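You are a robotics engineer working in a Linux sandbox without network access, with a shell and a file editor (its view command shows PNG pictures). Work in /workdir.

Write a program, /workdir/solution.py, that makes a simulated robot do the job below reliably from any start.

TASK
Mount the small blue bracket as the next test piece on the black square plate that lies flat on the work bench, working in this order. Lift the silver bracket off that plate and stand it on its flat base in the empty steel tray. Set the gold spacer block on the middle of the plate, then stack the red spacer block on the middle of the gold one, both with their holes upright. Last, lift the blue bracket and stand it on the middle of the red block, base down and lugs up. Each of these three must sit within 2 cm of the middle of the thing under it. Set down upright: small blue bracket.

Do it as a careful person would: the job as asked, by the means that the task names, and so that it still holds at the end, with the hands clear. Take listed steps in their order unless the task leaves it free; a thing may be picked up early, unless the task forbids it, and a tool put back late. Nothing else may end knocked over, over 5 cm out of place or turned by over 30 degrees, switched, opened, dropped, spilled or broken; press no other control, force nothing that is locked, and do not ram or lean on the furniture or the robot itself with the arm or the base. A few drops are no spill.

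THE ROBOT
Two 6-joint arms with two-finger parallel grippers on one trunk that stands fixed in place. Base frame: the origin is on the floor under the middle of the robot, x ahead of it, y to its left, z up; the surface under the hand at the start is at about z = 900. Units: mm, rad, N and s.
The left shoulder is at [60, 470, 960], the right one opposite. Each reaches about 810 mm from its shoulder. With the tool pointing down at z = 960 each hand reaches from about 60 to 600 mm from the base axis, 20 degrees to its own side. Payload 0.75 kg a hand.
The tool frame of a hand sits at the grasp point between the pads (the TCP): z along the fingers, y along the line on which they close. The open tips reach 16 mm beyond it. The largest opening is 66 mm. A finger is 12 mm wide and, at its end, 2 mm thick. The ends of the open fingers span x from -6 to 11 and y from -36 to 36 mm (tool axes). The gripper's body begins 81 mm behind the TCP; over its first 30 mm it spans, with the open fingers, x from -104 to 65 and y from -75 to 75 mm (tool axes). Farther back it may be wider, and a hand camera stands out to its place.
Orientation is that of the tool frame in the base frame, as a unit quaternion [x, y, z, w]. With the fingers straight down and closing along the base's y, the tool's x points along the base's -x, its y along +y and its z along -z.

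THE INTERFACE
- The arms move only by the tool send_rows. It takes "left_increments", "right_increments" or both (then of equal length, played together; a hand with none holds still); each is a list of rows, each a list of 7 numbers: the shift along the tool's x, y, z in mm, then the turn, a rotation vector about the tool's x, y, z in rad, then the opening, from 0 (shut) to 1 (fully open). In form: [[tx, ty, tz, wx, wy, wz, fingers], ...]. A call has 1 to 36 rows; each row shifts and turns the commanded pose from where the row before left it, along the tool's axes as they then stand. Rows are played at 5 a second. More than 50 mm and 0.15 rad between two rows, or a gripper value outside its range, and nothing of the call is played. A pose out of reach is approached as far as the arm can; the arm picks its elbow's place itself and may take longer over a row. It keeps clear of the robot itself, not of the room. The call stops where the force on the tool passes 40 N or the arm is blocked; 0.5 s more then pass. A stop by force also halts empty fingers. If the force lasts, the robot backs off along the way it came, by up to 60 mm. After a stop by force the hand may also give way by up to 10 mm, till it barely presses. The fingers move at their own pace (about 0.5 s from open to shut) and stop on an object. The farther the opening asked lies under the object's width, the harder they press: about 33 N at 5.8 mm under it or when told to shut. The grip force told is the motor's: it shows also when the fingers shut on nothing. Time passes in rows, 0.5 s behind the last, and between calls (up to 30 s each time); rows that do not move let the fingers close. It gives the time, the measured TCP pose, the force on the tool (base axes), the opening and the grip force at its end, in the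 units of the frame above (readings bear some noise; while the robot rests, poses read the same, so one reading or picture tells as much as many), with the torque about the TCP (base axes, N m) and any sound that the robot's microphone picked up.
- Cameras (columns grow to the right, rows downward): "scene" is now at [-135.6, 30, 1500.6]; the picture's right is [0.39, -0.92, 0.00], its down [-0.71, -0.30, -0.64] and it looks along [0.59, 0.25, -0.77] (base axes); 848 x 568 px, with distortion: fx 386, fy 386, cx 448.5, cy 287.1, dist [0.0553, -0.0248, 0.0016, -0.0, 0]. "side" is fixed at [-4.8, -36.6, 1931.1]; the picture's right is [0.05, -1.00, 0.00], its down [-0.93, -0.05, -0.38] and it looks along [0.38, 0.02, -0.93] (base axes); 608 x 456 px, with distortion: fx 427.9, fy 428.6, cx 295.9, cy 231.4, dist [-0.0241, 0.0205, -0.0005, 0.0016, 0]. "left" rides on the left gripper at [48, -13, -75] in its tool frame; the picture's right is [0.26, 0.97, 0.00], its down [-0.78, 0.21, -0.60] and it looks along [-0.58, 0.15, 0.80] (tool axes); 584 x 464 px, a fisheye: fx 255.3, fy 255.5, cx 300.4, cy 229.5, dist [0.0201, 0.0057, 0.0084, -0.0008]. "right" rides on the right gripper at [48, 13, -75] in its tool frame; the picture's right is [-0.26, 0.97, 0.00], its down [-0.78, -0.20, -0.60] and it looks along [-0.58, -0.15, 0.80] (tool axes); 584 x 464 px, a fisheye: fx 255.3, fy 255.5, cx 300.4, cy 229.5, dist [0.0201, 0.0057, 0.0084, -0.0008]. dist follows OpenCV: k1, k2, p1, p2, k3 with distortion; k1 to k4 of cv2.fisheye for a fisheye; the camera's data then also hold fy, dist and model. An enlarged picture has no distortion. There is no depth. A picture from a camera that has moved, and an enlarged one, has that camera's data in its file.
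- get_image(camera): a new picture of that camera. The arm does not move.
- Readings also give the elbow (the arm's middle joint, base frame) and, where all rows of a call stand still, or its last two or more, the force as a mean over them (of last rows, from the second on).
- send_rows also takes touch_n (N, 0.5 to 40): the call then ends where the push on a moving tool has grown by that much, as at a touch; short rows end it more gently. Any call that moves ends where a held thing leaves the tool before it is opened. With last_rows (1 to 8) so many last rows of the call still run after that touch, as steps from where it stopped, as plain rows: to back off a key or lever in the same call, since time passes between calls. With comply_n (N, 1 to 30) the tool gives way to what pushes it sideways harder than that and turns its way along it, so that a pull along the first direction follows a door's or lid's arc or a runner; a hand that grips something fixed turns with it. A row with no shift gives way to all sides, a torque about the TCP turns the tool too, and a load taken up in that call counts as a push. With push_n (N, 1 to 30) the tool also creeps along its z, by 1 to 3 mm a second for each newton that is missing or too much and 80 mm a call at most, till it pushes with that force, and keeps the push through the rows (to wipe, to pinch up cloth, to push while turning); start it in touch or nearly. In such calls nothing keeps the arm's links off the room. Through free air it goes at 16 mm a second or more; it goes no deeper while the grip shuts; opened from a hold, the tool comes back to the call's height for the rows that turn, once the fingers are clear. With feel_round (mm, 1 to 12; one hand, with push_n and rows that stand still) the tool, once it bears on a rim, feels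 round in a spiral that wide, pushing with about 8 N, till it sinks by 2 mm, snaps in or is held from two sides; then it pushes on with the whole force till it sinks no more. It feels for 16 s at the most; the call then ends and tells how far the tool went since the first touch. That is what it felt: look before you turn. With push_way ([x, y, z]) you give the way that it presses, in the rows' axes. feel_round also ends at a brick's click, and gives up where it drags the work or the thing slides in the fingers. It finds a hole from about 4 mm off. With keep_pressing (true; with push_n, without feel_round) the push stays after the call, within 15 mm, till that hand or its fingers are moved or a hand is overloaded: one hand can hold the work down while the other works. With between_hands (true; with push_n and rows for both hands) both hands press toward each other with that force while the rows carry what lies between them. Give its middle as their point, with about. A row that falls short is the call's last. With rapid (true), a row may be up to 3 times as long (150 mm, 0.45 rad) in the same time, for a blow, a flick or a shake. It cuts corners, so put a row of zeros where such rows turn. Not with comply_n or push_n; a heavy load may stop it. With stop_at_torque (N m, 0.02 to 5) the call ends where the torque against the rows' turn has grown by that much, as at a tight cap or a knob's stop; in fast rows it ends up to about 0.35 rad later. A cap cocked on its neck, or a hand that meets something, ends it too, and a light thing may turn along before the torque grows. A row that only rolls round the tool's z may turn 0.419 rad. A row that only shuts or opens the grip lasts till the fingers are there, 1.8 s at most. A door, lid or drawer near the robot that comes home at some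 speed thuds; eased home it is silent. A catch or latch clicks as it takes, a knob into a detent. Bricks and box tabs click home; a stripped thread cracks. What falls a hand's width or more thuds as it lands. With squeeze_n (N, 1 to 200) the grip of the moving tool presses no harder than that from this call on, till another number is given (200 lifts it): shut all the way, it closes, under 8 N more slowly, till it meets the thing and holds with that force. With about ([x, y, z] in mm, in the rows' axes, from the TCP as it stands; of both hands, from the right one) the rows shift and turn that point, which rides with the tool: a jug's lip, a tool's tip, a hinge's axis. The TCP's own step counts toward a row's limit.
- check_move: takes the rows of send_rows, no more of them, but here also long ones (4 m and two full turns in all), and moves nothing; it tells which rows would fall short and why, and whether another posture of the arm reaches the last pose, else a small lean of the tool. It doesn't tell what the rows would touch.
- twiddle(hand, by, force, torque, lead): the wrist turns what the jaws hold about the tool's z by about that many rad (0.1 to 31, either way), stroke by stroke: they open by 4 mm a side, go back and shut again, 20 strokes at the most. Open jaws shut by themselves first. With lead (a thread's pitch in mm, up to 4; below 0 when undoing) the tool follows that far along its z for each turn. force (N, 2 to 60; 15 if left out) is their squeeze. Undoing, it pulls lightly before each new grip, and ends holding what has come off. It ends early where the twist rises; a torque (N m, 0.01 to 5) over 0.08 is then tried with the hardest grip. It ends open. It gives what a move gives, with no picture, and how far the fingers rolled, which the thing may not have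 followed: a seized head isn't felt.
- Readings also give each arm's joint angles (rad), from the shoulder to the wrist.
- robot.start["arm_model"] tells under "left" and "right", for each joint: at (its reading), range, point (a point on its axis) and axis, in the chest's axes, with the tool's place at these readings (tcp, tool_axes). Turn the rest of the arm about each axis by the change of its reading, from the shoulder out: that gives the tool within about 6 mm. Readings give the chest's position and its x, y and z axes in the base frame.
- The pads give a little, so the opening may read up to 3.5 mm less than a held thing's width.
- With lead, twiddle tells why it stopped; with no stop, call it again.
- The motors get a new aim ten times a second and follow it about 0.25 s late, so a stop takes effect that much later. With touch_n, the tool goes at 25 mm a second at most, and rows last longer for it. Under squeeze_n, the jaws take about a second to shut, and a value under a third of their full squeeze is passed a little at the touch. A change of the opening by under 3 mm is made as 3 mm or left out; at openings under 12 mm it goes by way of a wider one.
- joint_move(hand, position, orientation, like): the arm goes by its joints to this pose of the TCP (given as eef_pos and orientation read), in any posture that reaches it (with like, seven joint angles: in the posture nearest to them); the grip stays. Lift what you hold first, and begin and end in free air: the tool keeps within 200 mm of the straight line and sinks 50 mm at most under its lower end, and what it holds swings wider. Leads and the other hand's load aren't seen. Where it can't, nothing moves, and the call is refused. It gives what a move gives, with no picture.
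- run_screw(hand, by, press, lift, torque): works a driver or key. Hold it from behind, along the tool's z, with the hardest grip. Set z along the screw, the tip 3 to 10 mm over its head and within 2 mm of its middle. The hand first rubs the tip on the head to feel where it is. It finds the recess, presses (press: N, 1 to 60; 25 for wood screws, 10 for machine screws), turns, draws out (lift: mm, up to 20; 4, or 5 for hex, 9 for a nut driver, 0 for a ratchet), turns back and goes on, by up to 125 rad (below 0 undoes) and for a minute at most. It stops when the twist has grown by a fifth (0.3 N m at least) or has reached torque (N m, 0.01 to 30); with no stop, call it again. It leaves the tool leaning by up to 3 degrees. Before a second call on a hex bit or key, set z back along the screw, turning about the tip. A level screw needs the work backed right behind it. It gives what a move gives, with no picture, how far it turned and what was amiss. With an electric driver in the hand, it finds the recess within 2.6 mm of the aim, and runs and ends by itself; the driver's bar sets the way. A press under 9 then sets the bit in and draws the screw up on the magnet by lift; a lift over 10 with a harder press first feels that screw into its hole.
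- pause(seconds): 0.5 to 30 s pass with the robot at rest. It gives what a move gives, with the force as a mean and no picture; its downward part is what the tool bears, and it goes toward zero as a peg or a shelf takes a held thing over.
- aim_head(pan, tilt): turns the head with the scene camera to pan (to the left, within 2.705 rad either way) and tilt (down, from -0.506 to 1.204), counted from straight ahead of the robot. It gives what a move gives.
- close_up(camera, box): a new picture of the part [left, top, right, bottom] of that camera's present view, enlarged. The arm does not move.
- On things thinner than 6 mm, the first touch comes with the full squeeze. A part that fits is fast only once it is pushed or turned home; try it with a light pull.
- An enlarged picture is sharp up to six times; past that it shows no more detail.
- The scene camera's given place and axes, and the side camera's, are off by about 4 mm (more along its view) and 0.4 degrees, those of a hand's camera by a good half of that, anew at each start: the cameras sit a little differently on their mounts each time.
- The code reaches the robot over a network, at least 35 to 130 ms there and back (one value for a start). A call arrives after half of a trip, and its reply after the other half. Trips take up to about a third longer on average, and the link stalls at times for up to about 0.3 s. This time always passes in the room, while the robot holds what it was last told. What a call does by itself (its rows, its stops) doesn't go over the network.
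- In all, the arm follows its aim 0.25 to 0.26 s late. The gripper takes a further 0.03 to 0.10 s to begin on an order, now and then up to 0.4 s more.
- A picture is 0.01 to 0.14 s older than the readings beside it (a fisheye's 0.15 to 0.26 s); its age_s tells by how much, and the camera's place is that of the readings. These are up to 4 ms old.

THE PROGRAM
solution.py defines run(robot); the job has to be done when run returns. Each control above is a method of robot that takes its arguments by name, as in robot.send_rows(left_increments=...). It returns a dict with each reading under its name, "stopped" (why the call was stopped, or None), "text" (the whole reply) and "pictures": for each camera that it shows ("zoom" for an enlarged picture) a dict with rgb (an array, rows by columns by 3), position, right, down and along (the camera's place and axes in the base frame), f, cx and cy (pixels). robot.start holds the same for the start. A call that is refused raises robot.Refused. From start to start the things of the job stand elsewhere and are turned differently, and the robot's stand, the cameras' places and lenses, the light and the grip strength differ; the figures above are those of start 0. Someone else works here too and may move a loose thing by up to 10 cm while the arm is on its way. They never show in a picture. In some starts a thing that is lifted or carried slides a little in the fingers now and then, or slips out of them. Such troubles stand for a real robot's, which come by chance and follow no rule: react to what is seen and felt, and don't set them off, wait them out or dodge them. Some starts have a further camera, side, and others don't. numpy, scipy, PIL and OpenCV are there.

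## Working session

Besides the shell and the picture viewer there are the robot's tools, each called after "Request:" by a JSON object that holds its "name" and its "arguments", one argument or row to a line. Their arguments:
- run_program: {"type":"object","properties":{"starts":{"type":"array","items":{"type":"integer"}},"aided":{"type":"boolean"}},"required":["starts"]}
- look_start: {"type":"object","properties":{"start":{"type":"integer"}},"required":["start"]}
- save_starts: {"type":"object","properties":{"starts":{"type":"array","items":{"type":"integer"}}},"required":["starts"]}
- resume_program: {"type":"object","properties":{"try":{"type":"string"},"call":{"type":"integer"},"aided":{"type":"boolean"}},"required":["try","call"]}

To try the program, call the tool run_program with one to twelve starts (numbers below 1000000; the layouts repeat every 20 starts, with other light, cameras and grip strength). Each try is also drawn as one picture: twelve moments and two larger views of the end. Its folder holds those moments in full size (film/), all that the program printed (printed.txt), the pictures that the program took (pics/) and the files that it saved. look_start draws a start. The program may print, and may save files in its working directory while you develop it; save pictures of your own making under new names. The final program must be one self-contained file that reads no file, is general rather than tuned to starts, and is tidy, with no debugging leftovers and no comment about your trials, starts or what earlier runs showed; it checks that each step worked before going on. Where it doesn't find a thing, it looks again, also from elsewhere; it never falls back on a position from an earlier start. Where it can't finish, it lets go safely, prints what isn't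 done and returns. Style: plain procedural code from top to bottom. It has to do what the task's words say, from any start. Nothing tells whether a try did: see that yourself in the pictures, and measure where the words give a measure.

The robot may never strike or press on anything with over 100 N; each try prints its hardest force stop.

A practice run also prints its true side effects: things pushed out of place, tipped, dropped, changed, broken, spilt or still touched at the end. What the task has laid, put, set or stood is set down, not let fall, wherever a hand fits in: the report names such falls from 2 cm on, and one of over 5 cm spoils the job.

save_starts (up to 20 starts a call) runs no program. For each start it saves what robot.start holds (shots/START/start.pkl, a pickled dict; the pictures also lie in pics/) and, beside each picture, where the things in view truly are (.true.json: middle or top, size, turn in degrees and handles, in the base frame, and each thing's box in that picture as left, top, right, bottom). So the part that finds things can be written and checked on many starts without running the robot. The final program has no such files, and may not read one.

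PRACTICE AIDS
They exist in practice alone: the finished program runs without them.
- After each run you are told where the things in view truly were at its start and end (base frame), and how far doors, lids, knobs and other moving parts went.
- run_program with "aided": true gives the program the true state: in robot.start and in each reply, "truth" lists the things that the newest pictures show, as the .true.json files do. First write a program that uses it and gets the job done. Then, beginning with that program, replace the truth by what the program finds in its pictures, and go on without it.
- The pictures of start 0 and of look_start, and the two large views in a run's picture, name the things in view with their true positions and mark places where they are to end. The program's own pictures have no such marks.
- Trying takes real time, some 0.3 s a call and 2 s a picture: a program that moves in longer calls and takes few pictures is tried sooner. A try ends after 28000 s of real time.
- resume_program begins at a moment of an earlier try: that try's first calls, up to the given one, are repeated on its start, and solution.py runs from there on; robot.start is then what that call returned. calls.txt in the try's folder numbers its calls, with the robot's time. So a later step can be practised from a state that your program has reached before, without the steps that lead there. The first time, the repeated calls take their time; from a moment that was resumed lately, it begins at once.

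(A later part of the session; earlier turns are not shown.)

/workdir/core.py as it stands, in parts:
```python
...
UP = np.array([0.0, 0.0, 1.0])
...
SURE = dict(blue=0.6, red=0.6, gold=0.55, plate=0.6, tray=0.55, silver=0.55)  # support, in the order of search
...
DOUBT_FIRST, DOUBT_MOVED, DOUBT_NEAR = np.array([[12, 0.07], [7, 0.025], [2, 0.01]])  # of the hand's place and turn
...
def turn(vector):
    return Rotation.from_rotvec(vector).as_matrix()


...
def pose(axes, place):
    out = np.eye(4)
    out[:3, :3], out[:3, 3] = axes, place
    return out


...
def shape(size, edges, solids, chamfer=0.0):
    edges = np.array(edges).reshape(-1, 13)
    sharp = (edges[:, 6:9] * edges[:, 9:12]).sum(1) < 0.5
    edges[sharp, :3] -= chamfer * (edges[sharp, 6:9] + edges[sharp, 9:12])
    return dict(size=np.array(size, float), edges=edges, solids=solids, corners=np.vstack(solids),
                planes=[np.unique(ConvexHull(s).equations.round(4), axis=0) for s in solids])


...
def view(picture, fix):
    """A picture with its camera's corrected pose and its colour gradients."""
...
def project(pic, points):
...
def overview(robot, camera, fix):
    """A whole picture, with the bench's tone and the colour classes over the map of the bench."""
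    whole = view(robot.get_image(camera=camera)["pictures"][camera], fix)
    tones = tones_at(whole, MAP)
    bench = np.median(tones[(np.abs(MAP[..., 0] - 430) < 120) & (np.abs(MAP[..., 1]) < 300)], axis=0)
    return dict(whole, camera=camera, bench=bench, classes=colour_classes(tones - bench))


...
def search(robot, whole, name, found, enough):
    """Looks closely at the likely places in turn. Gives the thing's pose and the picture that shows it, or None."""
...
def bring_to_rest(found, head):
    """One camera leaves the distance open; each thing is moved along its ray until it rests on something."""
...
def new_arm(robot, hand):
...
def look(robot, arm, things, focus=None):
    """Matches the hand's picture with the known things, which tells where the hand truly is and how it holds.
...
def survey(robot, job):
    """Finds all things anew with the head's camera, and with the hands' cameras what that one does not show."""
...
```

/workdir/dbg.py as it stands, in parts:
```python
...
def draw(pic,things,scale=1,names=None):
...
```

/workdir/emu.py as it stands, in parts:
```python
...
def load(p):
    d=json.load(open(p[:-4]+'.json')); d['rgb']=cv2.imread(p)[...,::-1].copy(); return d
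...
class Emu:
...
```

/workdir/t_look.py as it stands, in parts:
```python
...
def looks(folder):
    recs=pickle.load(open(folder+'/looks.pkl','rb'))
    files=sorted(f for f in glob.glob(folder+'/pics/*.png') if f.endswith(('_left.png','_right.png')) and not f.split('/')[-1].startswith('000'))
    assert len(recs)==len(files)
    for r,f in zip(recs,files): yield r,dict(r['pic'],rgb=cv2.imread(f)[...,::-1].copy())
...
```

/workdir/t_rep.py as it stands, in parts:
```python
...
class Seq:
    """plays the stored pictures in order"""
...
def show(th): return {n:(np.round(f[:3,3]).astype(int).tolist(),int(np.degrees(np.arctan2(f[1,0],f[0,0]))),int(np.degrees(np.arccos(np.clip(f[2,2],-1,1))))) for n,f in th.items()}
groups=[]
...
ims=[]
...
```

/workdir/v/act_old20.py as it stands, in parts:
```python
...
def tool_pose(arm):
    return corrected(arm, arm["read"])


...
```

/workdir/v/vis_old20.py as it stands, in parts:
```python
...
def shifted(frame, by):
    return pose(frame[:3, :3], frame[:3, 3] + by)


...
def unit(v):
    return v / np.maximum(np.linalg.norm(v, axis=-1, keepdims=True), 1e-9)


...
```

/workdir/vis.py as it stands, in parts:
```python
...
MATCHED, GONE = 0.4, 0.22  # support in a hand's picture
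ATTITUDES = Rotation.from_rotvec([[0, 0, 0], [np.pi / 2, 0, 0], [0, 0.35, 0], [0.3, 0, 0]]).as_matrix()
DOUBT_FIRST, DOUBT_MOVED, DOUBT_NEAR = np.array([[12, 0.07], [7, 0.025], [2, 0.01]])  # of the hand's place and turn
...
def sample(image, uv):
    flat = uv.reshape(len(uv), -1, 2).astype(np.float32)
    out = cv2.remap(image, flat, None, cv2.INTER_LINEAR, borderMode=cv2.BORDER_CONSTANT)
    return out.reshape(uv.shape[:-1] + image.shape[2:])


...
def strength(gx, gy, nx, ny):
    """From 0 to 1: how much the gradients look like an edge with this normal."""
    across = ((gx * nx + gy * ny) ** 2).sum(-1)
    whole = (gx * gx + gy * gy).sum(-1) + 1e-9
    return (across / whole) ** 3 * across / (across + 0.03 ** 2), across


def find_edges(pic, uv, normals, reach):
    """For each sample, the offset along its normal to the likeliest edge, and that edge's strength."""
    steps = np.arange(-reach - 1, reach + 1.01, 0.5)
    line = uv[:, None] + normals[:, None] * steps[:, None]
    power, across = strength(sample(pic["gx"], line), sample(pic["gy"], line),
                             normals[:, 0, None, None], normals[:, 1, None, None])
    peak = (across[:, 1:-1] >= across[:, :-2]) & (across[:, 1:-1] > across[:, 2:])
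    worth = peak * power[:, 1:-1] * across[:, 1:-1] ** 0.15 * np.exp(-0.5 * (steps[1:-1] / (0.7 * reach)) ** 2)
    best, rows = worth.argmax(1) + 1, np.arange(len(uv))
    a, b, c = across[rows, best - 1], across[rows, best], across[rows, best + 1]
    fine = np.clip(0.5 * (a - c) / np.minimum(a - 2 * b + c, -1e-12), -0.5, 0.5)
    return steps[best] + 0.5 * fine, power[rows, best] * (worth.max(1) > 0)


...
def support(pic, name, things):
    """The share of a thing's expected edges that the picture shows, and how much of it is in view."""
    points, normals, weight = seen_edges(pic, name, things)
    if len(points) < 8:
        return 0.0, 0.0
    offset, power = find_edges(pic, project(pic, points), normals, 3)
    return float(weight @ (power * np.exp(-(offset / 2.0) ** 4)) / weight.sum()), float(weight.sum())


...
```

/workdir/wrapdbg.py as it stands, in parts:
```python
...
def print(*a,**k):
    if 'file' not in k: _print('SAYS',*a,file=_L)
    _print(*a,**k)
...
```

View /workdir/tmp.png

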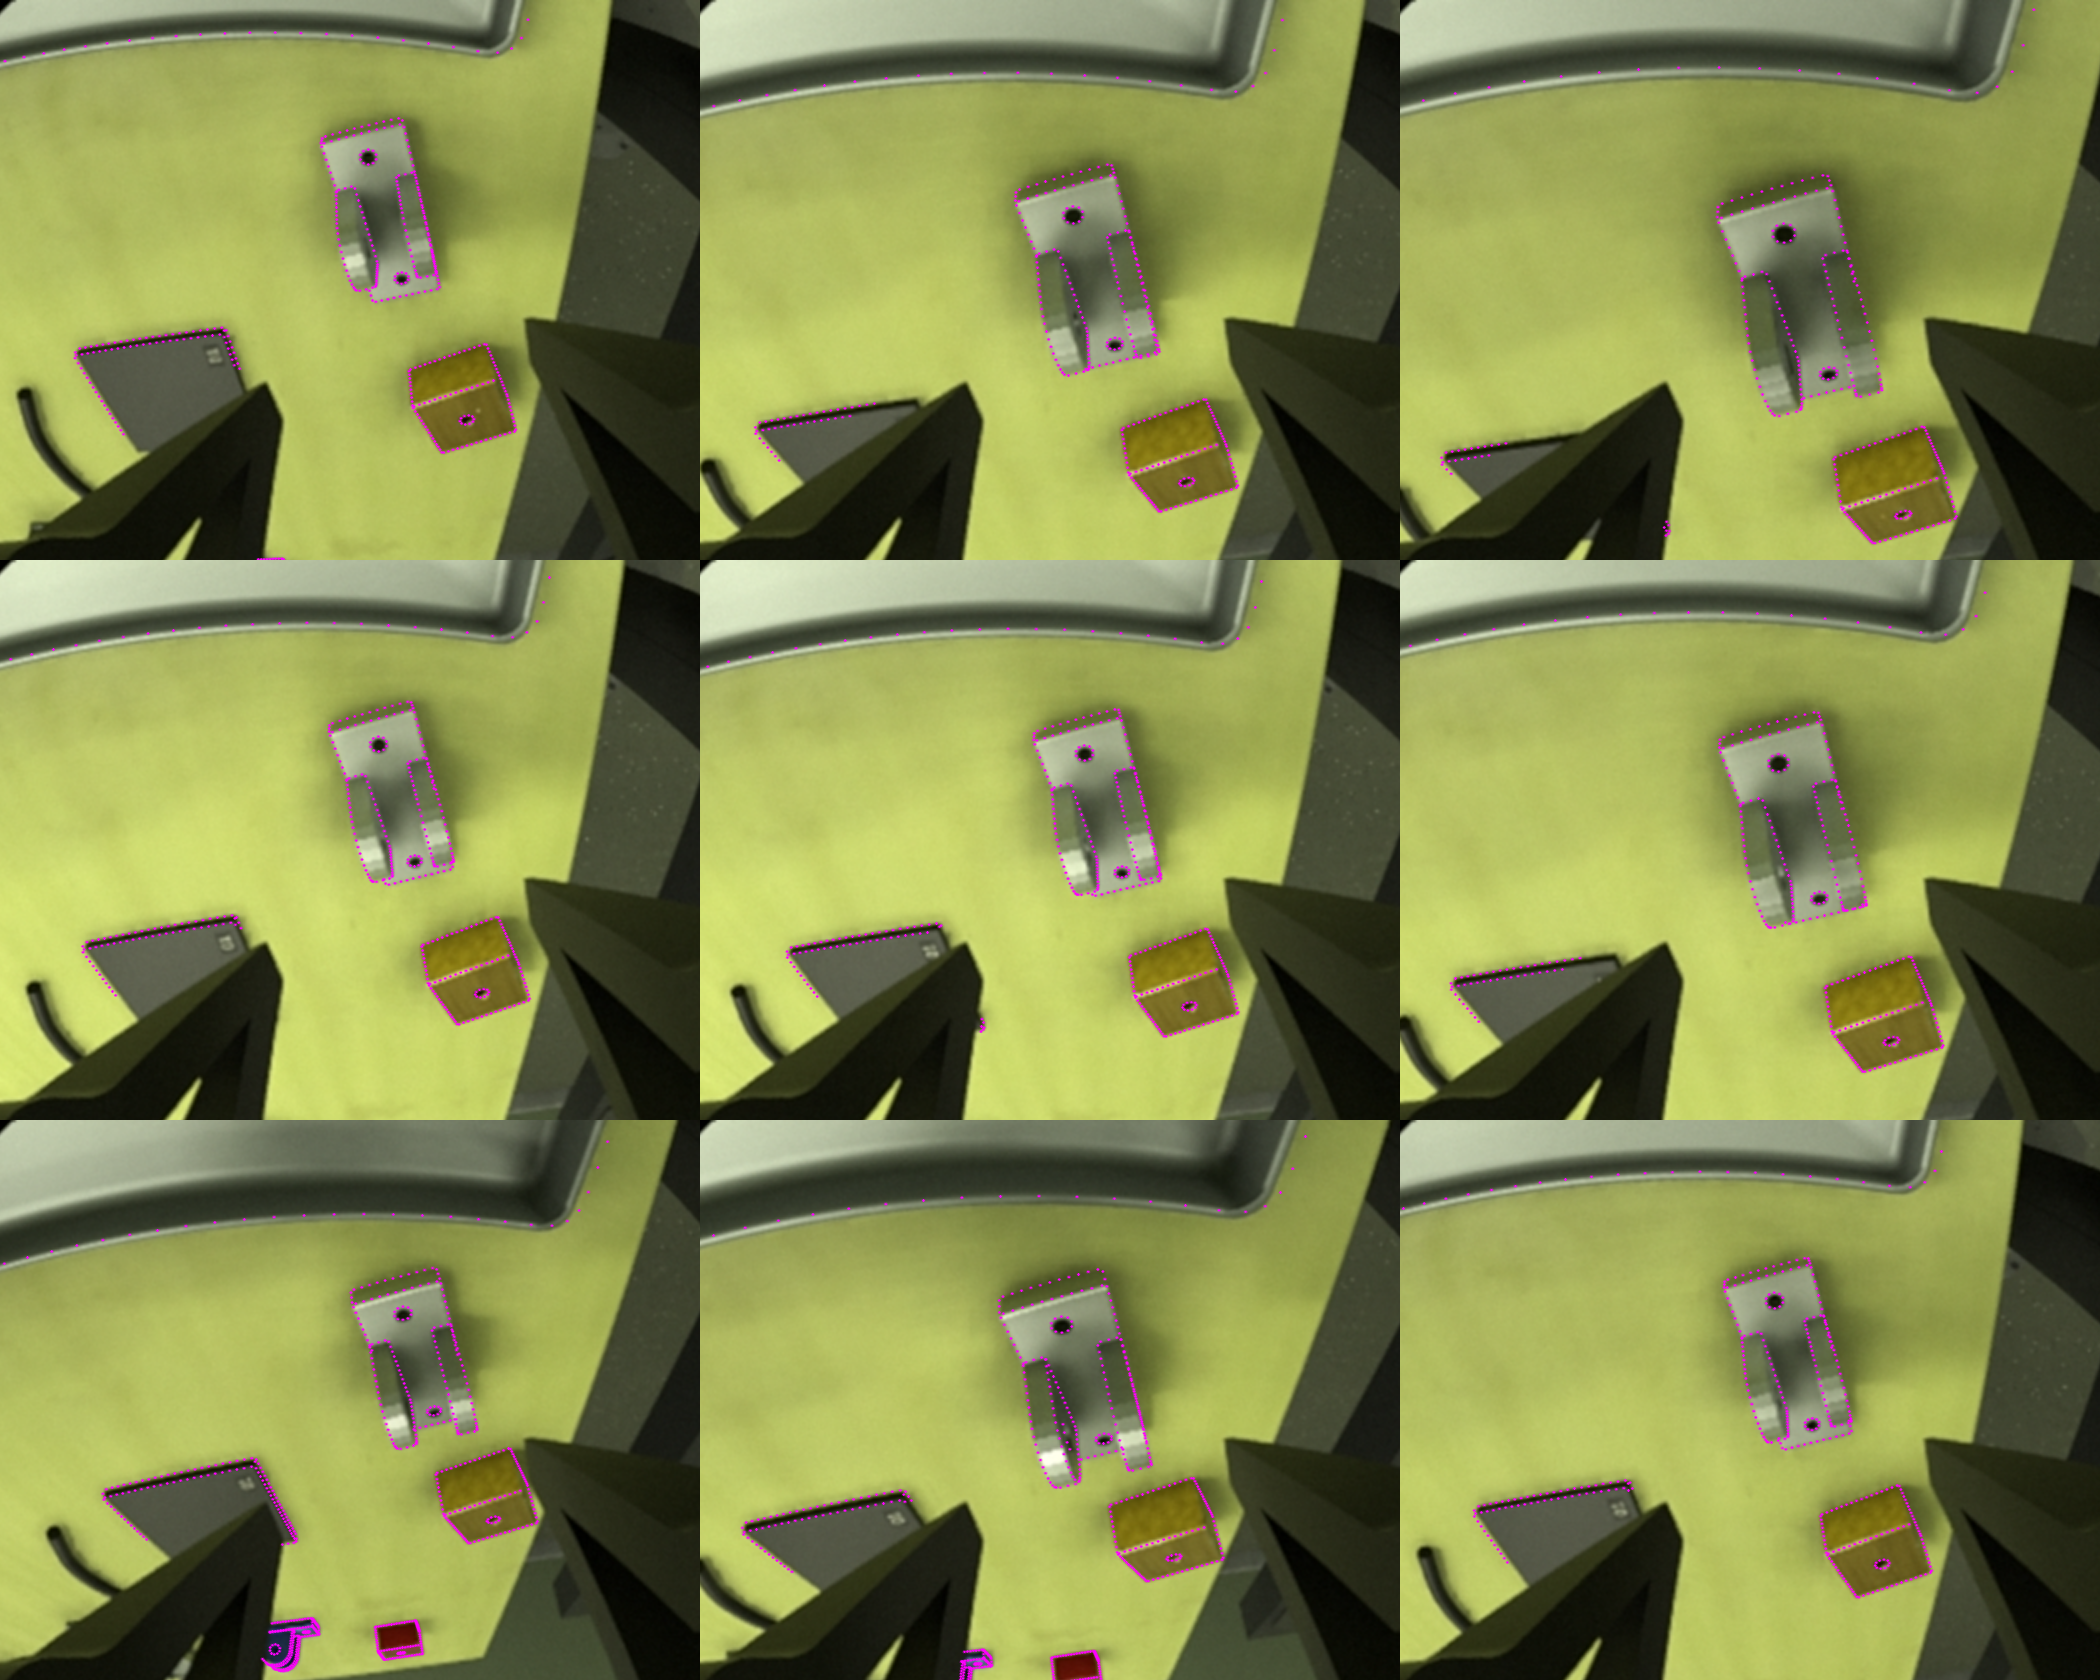

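```bash
cd /workdir && cat > t_rep2.py <<'EOF'
exec(open('t_rep.py').read().split('for g in groups[:7]')[0])
import types
start=pickle.load(open('runs/022_start3014/moves.pkl','rb'))['start']
def tool_from_cam(pic,hand):
    s=1 if hand=='right' else -1
    R=np.array([[-0.26*s,0.97,0.0],[-0.78,-0.20*s,-0.60],[-0.58,-0.15*s,0.80]]).T
    C=pose(Rotation.from_matrix(R).as_matrix(),[48,13*s,-75])
    return view(pic,np.eye(4))['frame']@np.linalg.inv(C)
arm=new_arm(types.SimpleNamespace(start=start),'right'); arm['width']=54
_sup=support; S={}
def support(pic,n,th): S['l']=(pic,th); return _sup(pic,n,th)
job=dict(things={},arms={},setbacks=0); ims=[]
for i,(g,ks) in enumerate(zip(groups,[(),('054','056','058'),('074',),('092','094'),('109','111'),('128','131')])):
    if i==1: job['things']['silver']=pose(turn(np.radians(100)*UP),[401,-61,919])
    job['setbacks']=max(i-1,0)
    r=Seq(g); miss=survey(r,job); print(g[0][-13:],len(r.ps),show(job['things']),miss)
    arm['doubt']=DOUBT_FIRST; th=job['things']
    for k in ks:
        p=D+k+'_right.png'; arm['read']=tool_from_cam(load(p),'right')
        r=look(Seq([p]),arm,th,'silver')
        pic,sc=S['l']
        print(k,{n:'%.2f/%.0f'%_sup(pic,n,sc) for n in th},arm['error'][0],np.degrees(arm['error'][1]),th['silver'][:3,3])
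        ims.append(dbg.draw(pic,sc,2)[:560,200:900])
cv2.imwrite('tmp.png',np.vstack([np.hstack(ims[i:i+3]) for i in (0,3,6)]))
EOF
python3 t_rep2.py; sed -n 40,130p runs/021_start3014/calls.txt | tr '\n' ';'; cat runs/021_start3014/printed.txt
```

```text
005_scene.png 0 {'tray': ([451, -201, 911], 170, 0), 'plate': ([517, 25, 903], 89, 0), 'gold': ([371, 32, 913], 21, 0), 'red': ([432, 289, 913], 3, 0), 'silver': ([518, 25, 924], 89, 0), 'blue': ([538, 233, 919], 0, 0)} []
045_scene.png 0 {'tray': ([451, -201, 911], 170, 0), 'plate': ([517, 25, 903], 89, 0), 'gold': ([371, 32, 912], 21, 0), 'red': ([432, 289, 913], 3, 0), 'silver': ([403, -63, 919], 100, 0), 'blue': ([538, 233, 919], 0, 0)} []
054 {'tray': '0.94/20', 'plate': '0.91/56', 'gold': '0.37/76', 'red': '0.40/73', 'silver': '0.56/136', 'blue': '0.13/106'} [ 2.3 13.6  8.8] [-3.  -0.3  1.8] [402.4 -62.9 919. ]
056 {'tray': '0.11/19', 'plate': '0.95/28', 'gold': '0.34/74', 'red': '0.33/71', 'silver': '0.48/137', 'blue': '0.10/143'} [ 1.7 11.   8.5] [-2.8 -0.5  1.5] [402.3 -62.7 919. ]
058 {'tray': '0.16/18', 'plate': '0.39/23', 'gold': '0.57/72', 'red': '0.21/70', 'silver': '0.36/123', 'blue': '0.17/148'} [ 1.7 11.   8.5] [-2.8 -0.5  1.5] [402.3 -62.7 919. ]
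065_scene.png 0 {'tray': ([451, -201, 911], 170, 0), 'plate': ([517, 25, 903], 89, 0), 'gold': ([371, 32, 912], 21, 0), 'red': ([432, 289, 913], 3, 0), 'silver': ([403, -63, 919], 100, 0), 'blue': ([538, 233, 919], 0, 0)} []
074 {'tray': '0.87/22', 'plate': '0.90/46', 'gold': '0.76/76', 'red': '0.43/73', 'silver': '0.37/126', 'blue': '0.09/147'} [ 2.9  9.2 14.7] [-1.6  0.8  1.8] [402.4 -63.  919. ]
080_scene.png 0 {'tray': ([451, -201, 911], 170, 0), 'plate': ([517, 25, 903], 89, 0), 'gold': ([371, 32, 913], 21, 0), 'red': ([432, 289, 913], 3, 0), 'silver': ([403, -63, 919], 100, 0), 'blue': ([538, 233, 919], 0, 0)} []
092 {'tray': '0.95/20', 'plate': '0.84/46', 'gold': '0.38/75', 'red': '0.34/72', 'silver': '0.57/135', 'blue': '0.12/153'} [-0.5  9.4 10.5] [-2.2 -0.9  1.9] [402.4 -63.  919. ]
094 {'tray': '0.93/19', 'plate': '0.49/33', 'gold': '0.77/74', 'red': '0.36/71', 'silver': '0.34/128', 'blue': '0.16/139'} [-1.3  8.  11.4] [-1.6 -1.1  1.7] [402.2 -62.8 919. ]
100_scene.png 0 {'tray': ([451, -201, 911], 170, 0), 'plate': ([517, 25, 903], 89, 0), 'gold': ([371, 32, 912], 21, 0), 'red': ([432, 289, 913], 3, 0), 'silver': ([403, -63, 919], 100, 0), 'blue': ([538, 233, 919], 0, 0)} []
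109 {'tray': '0.88/18', 'plate': '0.87/65', 'gold': '0.78/73', 'red': '0.37/71', 'silver': '0.46/119', 'blue': '0.26/140'} [-2.1  1.  11.1] [-0.7 -2.   1. ] [402.5 -62.8 919. ]
111 {'tray': '0.87/16', 'plate': '0.91/44', 'gold': '0.75/72', 'red': '0.52/70', 'silver': '0.40/130', 'blue': '0.29/95'} [-2.2  1.6 10.3] [-0.7 -2.   1. ] [402.6 -62.8 919. ]
117_scene.png 0 {'tray': ([452, -201, 911], 170, 0), 'plate': ([517, 25, 903], 89, 0), 'gold': ([371, 32, 913], 21, 0), 'red': ([432, 289, 913], 3, 0), 'silver': ([403, -63, 919], 100, 0), 'blue': ([538, 233, 919], 0, 0)} []
128 {'tray': '0.92/19', 'plate': '0.83/44', 'gold': '0.74/75', 'red': '0.69/72', 'silver': '0.62/128', 'blue': '0.49/133'} [-2.2  5.7  3.6] [ 1.5 -3.   2.2] [402.5 -62.7 919. ]
131 {'tray': '0.92/18', 'plate': '0.86/30', 'gold': '0.72/74', 'red': '0.70/71', 'silver': '0.65/134', 'blue': '0.45/132'} [-2.1  6.2  4.2] [ 1.5 -2.9  2.2] [402.4 -62.6 919. ]
40 43.2 s close_up;41 43.4 s close_up;42 43.5 s close_up;43 43.7 s close_up;44 43.8 s close_up;45 48.7 s send_rows;46 48.8 s get_image;47 50.5 s send_rows;48 50.6 s get_image;49 51.8 s send_rows;50 51.9 s get_image;51 53.5 s send_rows;52 54.9 s send_rows;53 60.5 s send_rows;54 61.6 s aim_head;55 61.7 s get_image;56 61.9 s close_up;57 62.0 s close_up;58 62.2 s close_up;59 62.3 s close_up;60 62.4 s close_up;61 62.6 s close_up;62 67.6 s send_rows;63 67.7 s get_image;64 69.1 s send_rows;65 70.1 s send_rows;66 74.4 s send_rows;67 75.5 s aim_head;68 75.5 s get_image;69 75.7 s close_up;70 76.2 s close_up;71 76.5 s close_up;72 76.8 s close_up;73 77.1 s close_up;74 77.5 s close_up;75 79.0 s close_up;76 84.9 s close_up;77 89.9 s send_rows;78 90.0 s get_image;79 91.3 s send_rows;80 91.4 s get_image;81 92.8 s send_rows;82 94.1 s send_rows;83 98.3 s send_rows;84 99.4 s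 aim_head;85 99.5 s get_image;86 99.6 s close_up;87 99.8 s close_up;88 99.9 s close_up;89 100.1 s close_up;90 100.2 s close_up;91 100.3 s close_up;92 105.9 s send_rows;93 106.0 s get_image;94 107.6 s send_rows;95 107.7 s get_image;96 109.3 s send_rows;97 110.5 s send_rows;98 115.1 s send_rows;99 116.2 s aim_head;100 116.3 s get_image;101 116.5 s close_up;102 116.9 s close_up;103 117.2 s close_up;104 117.5 s close_up;105 117.8 s close_up;106 118.1 s close_up;107 119.3 s close_up;108 124.3 s close_up;109 129.3 s send_rows;110 129.4 s get_image;111 130.9 s send_rows;112 131.0 s get_image;113 132.2 s send_rows;114 132.3 s get_image;115 133.5 s send_rows;116 133.6 s get_image;117 134.8 s send_rows;118 134.9 s get_image;119 136.3 s send_rows;120 137.7 s send_rows;121 141.0 s send_rows;122 141.1 s get_image;123 142.8 s send_rows;124 142.9 s get_image;125 144.2 s send_rows;126 144.3 s get_image;127 145.7 s send_rows;128 146.9 s send_rows;129 147.9 s send_rows;130 149.2 s send_rows;Setback: the silver bracket is not where it was seen.
Setback: the silver bracket is not where it was seen.
Setback: the silver bracket is not where it was seen.
Setback: the silver bracket is not where it was seen.
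Done: the silver bracket stands in the tray, and the blue one on the stack.
```

```bash
cd /workdir && cat > t_tray.py <<'EOF'
exec(open('t_rep.py').read().split('for g in groups[:7]')[0])
ims=[]
for D,z in (('runs/021_start3014/pics/','050'),('runs/021_start3011/pics/','010'),('runs/021_start3012/pics/','010'),('runs/021_start3016/pics/','010')):
    ps=sorted(glob.glob(D+'*.png')); g=[p for p in ps if 'scene' in p and '000_' not in p][1]; n=int(os.path.basename(g)[:3])
    zs=[p for p in ps if 'zoom' in p and n<int(os.path.basename(p)[:3])<n+9]
    r=Emu(g,zs); head=overview(r,'scene',np.eye(4)); found={}
    for name in SURE:
        if hit:=search(r,head,name,found,0.85): found[name]=hit
    th=bring_to_rest(found,head['frame'][:3,3]); pic=found['tray'][1]
    uv=project(pic,th['tray'][:3,3]).astype(int)*3//2
    im=dbg.draw(pic,th,1.5,['tray']); ims.append(cv2.getRectSubPix(im,(960,760),(float(uv[0]),float(uv[1]))))
cv2.imwrite('tmp.png',np.vstack([np.hstack(ims[:2]),np.hstack(ims[2:])]))
EOF
python3 t_tray.py
```

```text
(no output)
```

View /workdir/tmp.png

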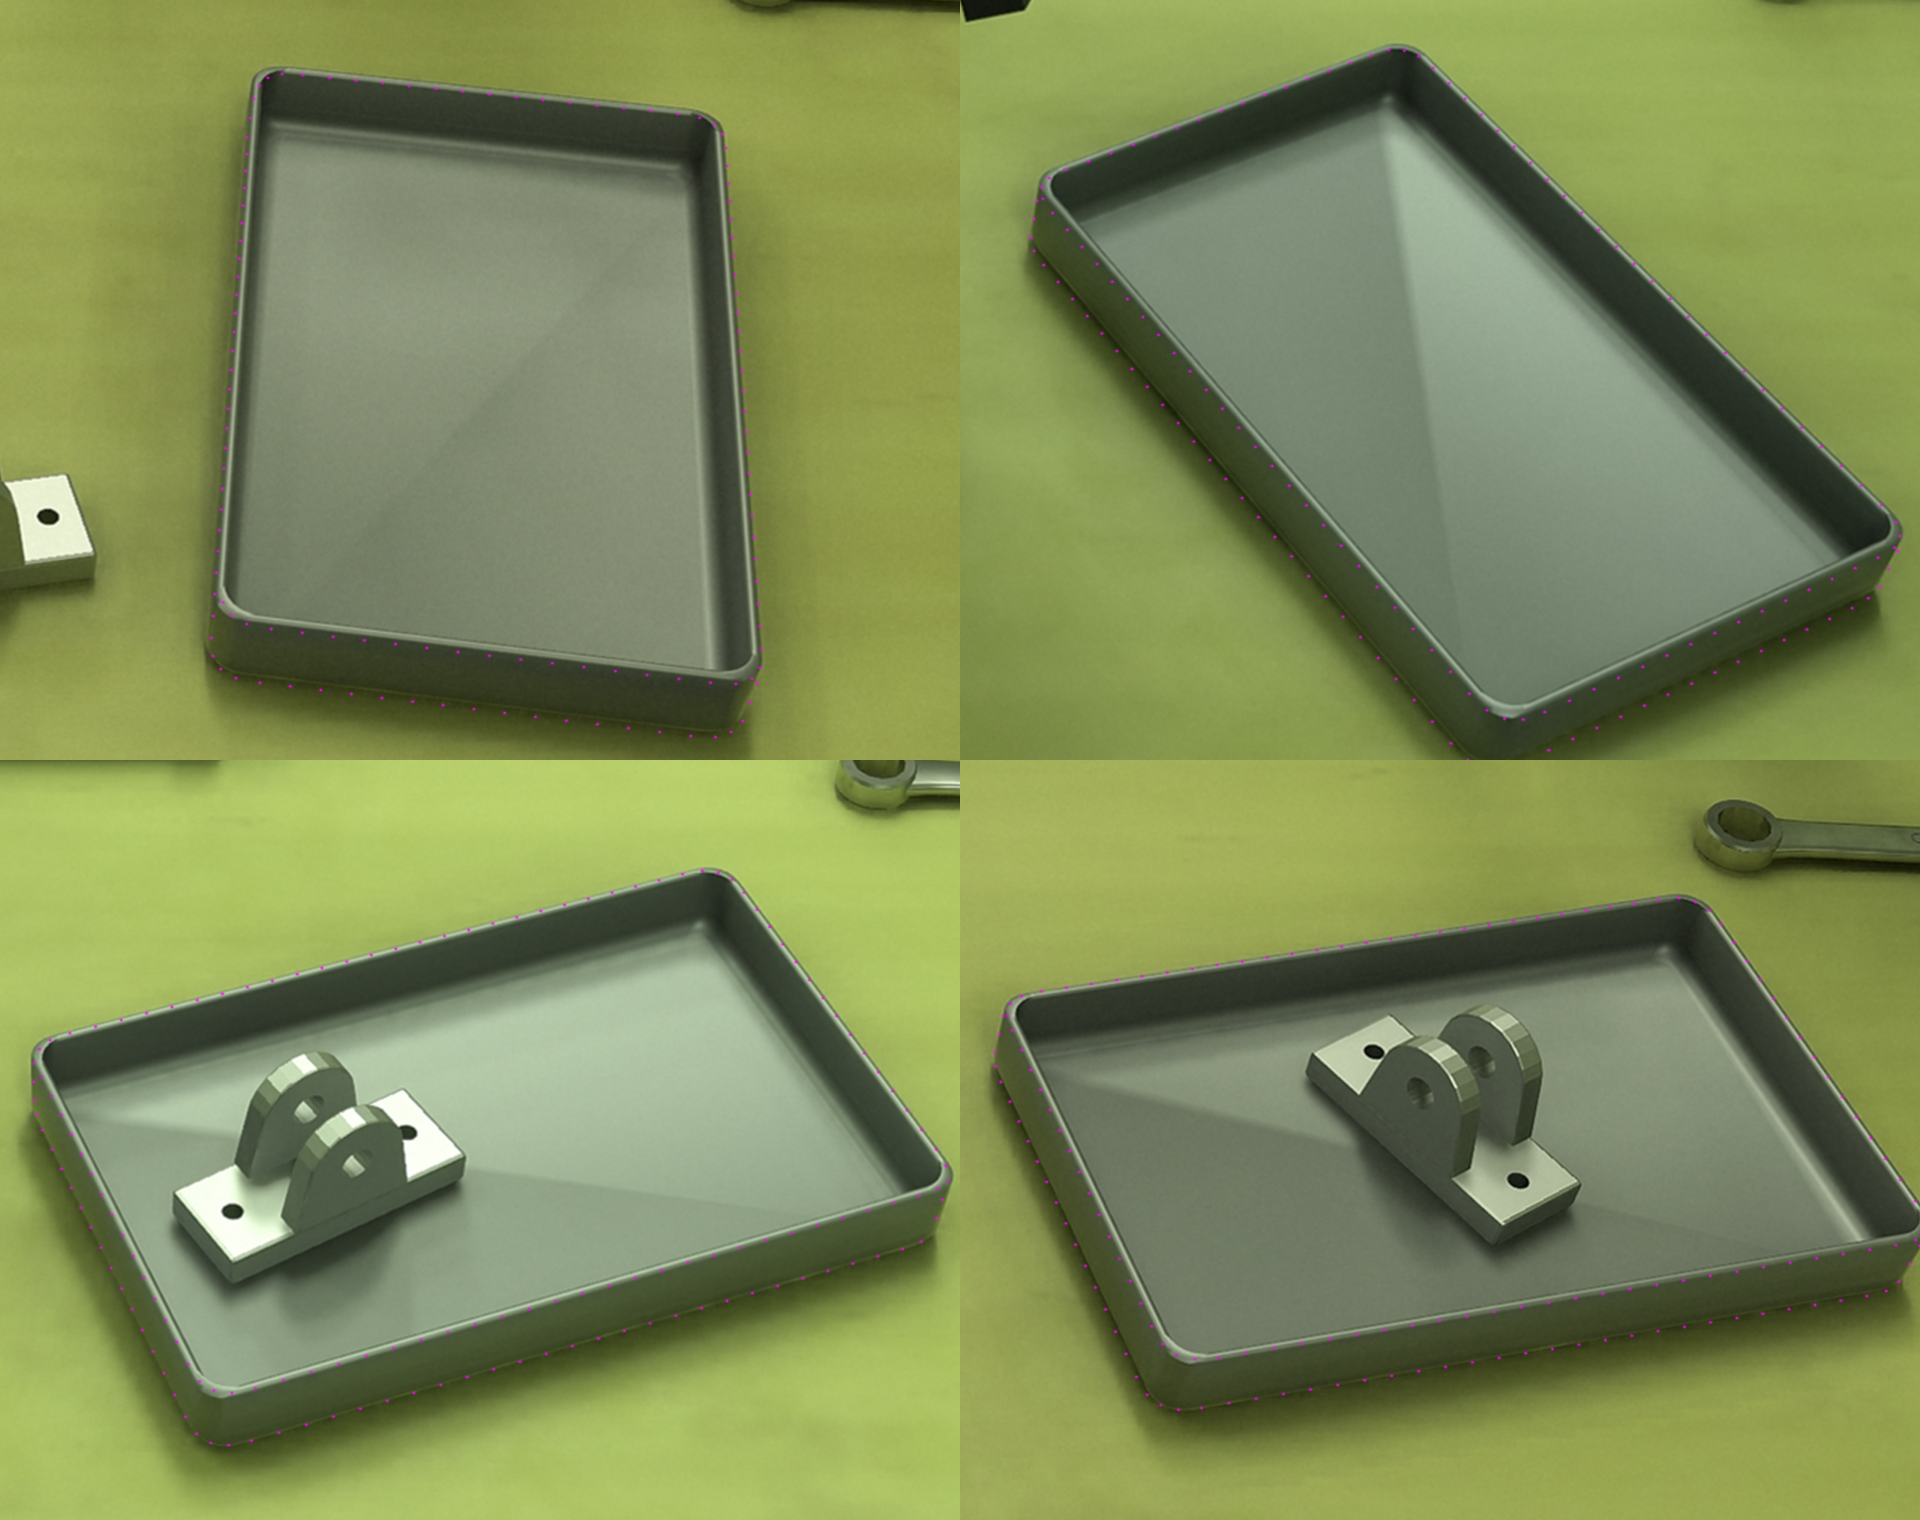

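```bash
cd /workdir && cat > mkbench.py <<'EOF'
import pickle,glob,json,os,numpy as np,collections
out=[]
for d in sorted(glob.glob('runs/0*')):
    if not os.path.exists(d+'/looks.pkl'): continue
    try: recs=pickle.load(open(d+'/looks.pkl','rb'))
    except Exception as e: print(d,e); continue
    js={}
    for p in sorted(glob.glob(d+'/pics/*_left.json')+glob.glob(d+'/pics/*_right.json')):
        if '000_' in p or 'true' in p: continue
        j=json.load(open(p)); js.setdefault((tuple(j['position']),tuple(j['along'])),p[:-5]+'.png')
    for r in recs:
        if not {'error','doubt','mount','read','held','grip'}<=set(r['arm']) or np.shape(r['arm']['error'])!=(2,3) or not (r['names'] is None or isinstance(r['names'],str)): continue
        k=(tuple(np.array(r['pic']['position']).tolist()),tuple(np.array(r['pic']['along']).tolist()))
        if k in js: out.append(dict(r,png=js[k],run=d))
print(len(out),collections.Counter(r['run'][5:8] for r in out))
print(collections.Counter((r['names'],r['arm']['held'],float(r['arm']['doubt'][0])) for r in out))
pickle.dump(out,open('bench.pkl','wb'))
print(out[-1]['truth'][0])
EOF
python3 mkbench.py; du -sh runs; df -h /workdir | tail -1
```

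```text
2232 Counter({'012': 427, '018': 341, '019': 219, '013': 186, '008': 161, '009': 149, '011': 147, '016': 141, '010': 128, '017': 108, '015': 101, '022': 82, '014': 42})
Counter({('blue', None, 2.0): 358, ('silver', None, 2.0): 296, ('red', None, 2.0): 293, ('gold', None, 2.0): 224, ('plate', 'gold', 2.0): 101, ('gold', 'red', 2.0): 97, ('tray', 'silver', 2.0): 96, ('red', 'blue', 2.0): 83, ('silver', None, 12.0): 70, ('plate', 'gold', 7.0): 50, ('blue', None, 12.0): 49, ('gold', 'red', 7.0): 48, ('tray', 'silver', 7.0): 47, ('blue', None, 7.0): 46, ('gold', None, 7.0): 44, ('red', 'blue', 7.0): 44, ('red', None, 7.0): 40, (None, 'blue', 2.0): 37, ('red', None, 12.0): 35, (None, 'silver', 2.0): 32, (None, 'blue', 7.0): 25, ('gold', None, 12.0): 22, (None, 'silver', 7.0): 17, (None, None, 12.0): 17, (None, 'red', 2.0): 16, (None, 'red', 7.0): 13, (None, 'blue', 12.0): 8, (None, 'red', 12.0): 7, ('tray', 'silver', 12.0): 6, (None, 'silver', 12.0): 4, ('silver', None, 7.0): 4, ('gold', 'red', 12.0): 2, ('plate', 'gold', 12.0): 1})
{'name': 'plain bracket', 'centre': [461.0, -199.0, 923.0], 'size': [70.0, 28.0, 38.0], 'yaw': -150.0, 'tilt': 0, 'foot_top_z': [904.0, 942.0]}
4.8G	runs
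/dev/vda        252G  6.5G   75G   8% /
```

```bash
cd /workdir && cat > t_look.py <<'EOF'
# usage: t_look.py VIS ACT tag part nparts [draws] ; replays first looks with the real and with disturbed priors
import sys,pickle,copy,time,os
os.environ['OMP_NUM_THREADS']='1'; os.environ['OPENBLAS_NUM_THREADS']='1'
from emu import load
import cv2; cv2.setNumThreads(1)
exec(open(sys.argv[1]).read()+open(sys.argv[2]).read())
tag,part,nparts=sys.argv[3],int(sys.argv[4]),int(sys.argv[5]); draws=int(sys.argv[6]) if len(sys.argv)>6 else 1
B=pickle.load(open('bench.pkl','rb'))
class One:
    def __init__(s,p): s.p=load(p)
    def get_image(s,camera): return dict(pictures={camera:s.p})
_sup=support; S={}
def support(pic,n,th): S['l']=(pic,th); return _sup(pic,n,th)
def once(r,arm,th,rob):
    t=time.process_time(); seen=look(rob,arm,th,r['names']); pic,sc=S['l']
    ref=r['names'] or 'plate'
    return dict(seen=seen,all={n:_sup(pic,n,sc) for n in th},tool=tool_pose(arm),things=th,grip=arm['grip'],error=arm['error'],ok=arm['doubt'][0]<3,dt=time.process_time()-t)
REF=pickle.load(open('ref.pkl','rb')) if os.path.exists('ref.pkl') else {}
out={}
idx=[i for i,r in enumerate(B) if r['arm']['doubt'][0]>3 and len(r['things'])==6]
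if os.environ.get('ONLY'): idx=[i for i in idx if eval(os.environ['ONLY'],dict(r=B[i],i=i,np=np))]
for i in idx[part::nparts]:
    r=B[i]; rob=One(r['png']); rng=np.random.default_rng(i)
    res=[once(r,copy.deepcopy(r['arm']),copy.deepcopy(r['things']),rob)]
    for k in range(draws if i in REF else 0):
        arm,th=copy.deepcopy(r['arm']),copy.deepcopy(r['things'])
        big=arm['doubt'][0]>10
        arm['error']=REF[i]+np.array([unit(rng.normal(size=3))*rng.uniform(3,14 if big else 11),unit(rng.normal(size=3))*np.radians(rng.uniform(2,6.5) if big else rng.uniform(0,2.5))])
        th['tray']=shifted(th['tray'],np.r_[rng.normal(size=2)*1.5,0])
        res.append(once(r,arm,th,rob))
    out[i]=res
pickle.dump(out,open(f'res_{tag}_{part}.pkl','wb'))
EOF
rm -f ref.pkl; time (python3 t_look.py v/vis_old20.py v/act_old20.py base 0 2 & python3 t_look.py v/vis_old20.py v/act_old20.py base 1 2; wait)
```

```text
real	1m31.629s
user	2m57.342s
sys	0m3.177s
```

```bash
cd /workdir && cat > a_look.py <<'EOF'
import sys,pickle,glob,numpy as np,collections
exec(open('vis.py').read()+open('act.py').read())
np.set_printoptions(precision=1,suppress=True,linewidth=220)
B=pickle.load(open('bench.pkl','rb'))
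def res(tag):
    o={}
    for f in glob.glob(f'res_{tag}_*.pkl'): o.update(pickle.load(open(f,'rb')))
    return dict(sorted(o.items()))
def total(x): return sum(a*b for a,b in x['all'].values())
def alarm(r,x):
    for name,(share,amount) in x['seen'].items():
        least=MATCHED if name==r['names'] else GONE if amount>30 else 0
        if share<least*np.clip((amount-10)/30,0,1): return name
NAMES={'silver':'plain bracket','blue':'small blue bracket','plate':'black test plate','tray':'steel parts tray','gold':'spacer block','red':'spacer block'}
def true_of(r,n,near):
    c=[np.array(t['centre'],float) for t in r['truth'] or [] if t['name']==NAMES[n]]
    c=min(c,key=lambda c:np.linalg.norm(c-near),default=None)
    return c if c is not None and np.linalg.norm(c-near)<35 else None
def held_err(r,x):
    h=r['arm']['held']
    if not h: return None
    p=(x['tool']@x['grip'])[:3,3]; t=true_of(r,h,p)
    if t is None: return None
    f=r['names']
    if f:
        q=x['things'][f][:3,3]; u=true_of(r,f,q)
        if u is None: return None
        return np.r_[((p-q)-(t-u))[:2],p[2]-t[2]]
    return np.r_[0,0,p[2]-t[2]]
if __name__=='__main__':
    R=res(sys.argv[1])
    if len(sys.argv)>2 and sys.argv[2]=='ref':
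        pickle.dump({i:v[0]['error'] for i,v in R.items() if v[0]['ok'] and not alarm(B[i],v[0])},open('ref.pkl','wb'))
    REF=pickle.load(open('ref.pkl','rb')); verbose='v' in sys.argv[2:]
    st=collections.defaultdict(list)
    for i,v in R.items():
        r=B[i]
        if i not in REF: continue
        for k,x in enumerate(v):
            kind=('tray' if r['names']=='tray' else 'held' if r['arm']['held'] and r['names'] else 'bench' if r['arm']['held'] else 'take')+('*' if k else '')
            d=x['error']-REF[i]; e=held_err(r,x)
            dt,dr=np.linalg.norm(d[0]),np.degrees(np.linalg.norm(d[1]))
            al=alarm(r,x); bad=(np.linalg.norm(e)>6.5 if e is not None else dt>4) or dr>2
            st[kind].append((bool(al),bad,not x['ok'],total(x),np.nan if e is None else np.linalg.norm(e[:2]),np.nan if e is None else e[2],dt,dr,x['dt']))
            if verbose and (al or bad): print(i,r['run'][5:],r['n'],kind,r['names'],'alarm',al,'ok',x['ok'],'dt %.1f dr %.1f'%(dt,dr),e,{n[:2]:'%.2f/%.0f'%s for n,s in x['all'].items() if s[1]})
    for k,a in sorted(st.items()):
        a=np.array(a,float)
        with np.errstate(all='ignore'):
            import warnings; warnings.simplefilter('ignore')
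            print(f"{k:7s} n {len(a):3d} alarm {a[:,0].sum():2.0f} bad {a[:,1].sum():2.0f} unmatched {a[:,2].sum():2.0f} total {a[:,3].mean():.1f} xy {np.nanmean(a[:,4]):.2f} z {np.nanmean(a[:,5]):.2f}+-{np.nanstd(a[:,5]):.2f} dt {a[:,6].mean():.2f} dr {a[:,7].mean():.2f} cpu {a[:,8].mean():.2f}")
EOF
python3 a_look.py base ref v
```

```text
190 009_start10 136 bench None alarm None ok True dt 0.0 dr 0.0 [0.  0.  7.2] {'tr': '0.84/44', 'bl': '0.71/122', 'si': '0.46/126'}
209 009_start11 26 tray tray alarm None ok True dt 0.0 dr 0.0 [-8.8 -2.8  3.6] {'tr': '0.95/17', 'go': '0.48/12', 'si': '0.73/122'}
808 012_start25 123 bench None alarm None ok True dt 0.0 dr 0.0 [0.  0.  7.6] {'tr': '0.84/42', 'bl': '0.75/123', 'si': '0.54/126'}
1179 013_start9 141 bench None alarm None ok True dt 0.0 dr 0.0 [ 0.   0.  11.5] {'pl': '0.11/21', 'tr': '0.78/39', 're': '0.78/65', 'si': '0.32/158'}
1281 015_start4 118 held plate alarm None ok True dt 0.0 dr 0.0 [-7.5  0.5 -0.4] {'pl': '0.83/33', 'tr': '0.43/38', 'go': '0.81/63', 'bl': '0.40/65', 'si': '0.55/170'}
1283 015_start4 140 held plate alarm None ok True dt 0.0 dr 0.0 [-8.8  1.2  1.4] {'pl': '0.82/33', 'tr': '0.38/37', 'go': '0.81/63', 'bl': '0.51/65', 'si': '0.60/170'}
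1595 018_start30 40 tray tray alarm None ok True dt 0.0 dr 0.0 [-4.9 -0.5  7.6] {'pl': '0.26/35', 'tr': '0.95/21', 'si': '0.61/134'}
1620 018_start30 194 bench None alarm None ok True dt 0.0 dr 0.0 [0.  0.  8.8] {'pl': '0.90/27', 'go': '0.31/30', 're': '0.80/60'}
1747 018_start33 94 tray tray alarm None ok True dt 0.0 dr 0.0 [-1.2 -3.2 19.4] {'tr': '0.81/46', 'si': '0.61/137'}
1758 018_start33 146 tray tray alarm None ok True dt 0.0 dr 0.0 [-1.2  4.   5.2] {'tr': '0.91/34', 'si': '0.61/131'}
1808 018_start33 372 bench None alarm None ok True dt 0.0 dr 0.0 [  0.    0.  -10.1] {'tr': '0.72/37', 'bl': '0.76/130', 'si': '0.32/84'}
2155 022_start3011 25 tray tray alarm None ok True dt 0.0 dr 0.0 [-7.2  2.7 14.5] {'tr': '0.86/17', 'si': '0.76/116'}
2158 022_start3011 44 tray tray alarm None ok True dt 0.0 dr 0.0 [-9.2  4.  10.1] {'tr': '0.85/10', 'si': '0.71/115'}
bench   n  55 alarm  0 bad  5 unmatched  0 total 175.4 xy 0.00 z 1.62+-3.03 dt 0.00 dr 0.00 cpu 0.32
held    n 143 alarm  0 bad  2 unmatched  0 total 166.5 xy 1.28 z 0.49+-0.67 dt 0.00 dr 0.00 cpu 0.32
take    n 303 alarm  0 bad  0 unmatched  0 total 259.5 xy nan z nan+-nan dt 0.00 dr 0.00 cpu 0.28
tray    n  49 alarm  0 bad  6 unmatched  0 total 133.6 xy 2.65 z 3.71+-3.23 dt 0.00 dr 0.00 cpu 0.32
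```

```bash
cd /workdir && python3 - <<'EOF'
def sub(path, old, new):
    s = open(path).read()
    assert s.count(old) == 1, (path, old, s.count(old))
    open(path, "w").write(s.replace(old, new))
sub("vis.py", '''def find_edges(pic, uv, normals, reach):
    """For each sample, the offset along its normal to the likeliest edge, and that edge's strength."""
    steps = np.arange(-reach - 1, reach + 1.01, 0.5)
    line = uv[:, None] + normals[:, None] * steps[:, None]
    power, across = strength(sample(pic["gx"], line), sample(pic["gy"], line),
''', '''def find_edges(pic, name, uv, normals, reach):
    """For each sample, the offset along its normal to the likeliest edge, and that edge's strength."""
    steps = np.arange(-reach - 1, reach + 1.01, 0.5)
    line = uv[:, None] + normals[:, None] * steps[:, None]
    tones = TRAY_TONES if name == "tray" else 1
    power, across = strength(tones * sample(pic["gx"], line), tones * sample(pic["gy"], line),
''')
sub("vis.py", "find_edges(pic, project(pic, points), normals, 3)", "find_edges(pic, name, project(pic, points), normals, 3)")
sub("vis.py", "find_edges(pic, uv, normals, reach)\n            slope", "find_edges(pic, name, uv, normals, reach)\n            slope")
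sub("vis.py", "ATTITUDES = Rot", "TRAY_TONES = np.array([0, 1, 1.5])  # its outline is told from the bright and dark bands of its rim by hue alone\nATTITUDES = Rot")
EOF
cp vis.py /tmp/vA.py; cp act.py /tmp/aA.py
time (python3 t_look.py v/vis_old20.py v/act_old20.py base 0 1 & python3 t_look.py /tmp/vA.py /tmp/aA.py A 0 1; wait); rm res_base_1.pkl; python3 a_look.py base; python3 a_look.py A
```

```text
bench   n  55 alarm  0 bad  5 unmatched  0 total 175.4 xy 0.00 z 1.62+-3.03 dt 0.00 dr 0.00 cpu 0.29
bench*  n  55 alarm  0 bad  7 unmatched  2 total 175.9 xy 0.00 z 1.79+-2.74 dt 3.31 dr 0.91 cpu 0.29
held    n 143 alarm  0 bad  2 unmatched  0 total 166.5 xy 1.28 z 0.49+-0.67 dt 0.00 dr 0.00 cpu 0.29
held*   n 143 alarm  0 bad  6 unmatched  0 total 166.0 xy 1.53 z 0.45+-1.08 dt 0.96 dr 0.66 cpu 0.29
take    n 303 alarm  0 bad  0 unmatched  0 total 259.5 xy nan z nan+-nan dt 0.00 dr 0.00 cpu 0.26
take*   n 303 alarm  0 bad 18 unmatched  0 total 260.1 xy nan z nan+-nan dt 0.95 dr 0.38 cpu 0.26
tray    n  49 alarm  0 bad  6 unmatched  0 total 133.6 xy 2.65 z 3.71+-3.23 dt 0.00 dr 0.00 cpu 0.28
tray*   n  49 alarm  0 bad 14 unmatched  1 total 131.0 xy 4.06 z 4.53+-3.73 dt 3.91 dr 1.14 cpu 0.28
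bench   n  55 alarm  0 bad  5 unmatched  2 total 171.2 xy 0.00 z 1.11+-2.85 dt 1.84 dr 0.35 cpu 0.29
bench*  n  55 alarm  0 bad  8 unmatched  4 total 171.4 xy 0.00 z 1.20+-4.11 dt 4.04 dr 0.92 cpu 0.29
held    n 143 alarm  0 bad  2 unmatched  0 total 162.9 xy 1.25 z 0.44+-0.69 dt 0.33 dr 0.22 cpu 0.29
held*   n 143 alarm  0 bad  9 unmatched  0 total 162.6 xy 1.51 z 0.37+-1.15 dt 1.04 dr 0.70 cpu 0.29
take    n 303 alarm  0 bad  6 unmatched  0 total 256.1 xy nan z nan+-nan dt 0.41 dr 0.16 cpu 0.26
take*   n 303 alarm  0 bad 18 unmatched  0 total 256.3 xy nan z nan+-nan dt 1.03 dr 0.42 cpu 0.26
tray    n  49 alarm  0 bad  1 unmatched  0 total 131.4 xy 1.86 z 0.48+-1.54 dt 4.15 dr 0.62 cpu 0.29
tray*   n  49 alarm  0 bad  9 unmatched  2 total 130.2 xy 3.38 z 1.11+-2.98 dt 4.93 dr 1.22 cpu 0.29
real	5m14.183s
user	10m10.905s
sys	0m10.720s
```

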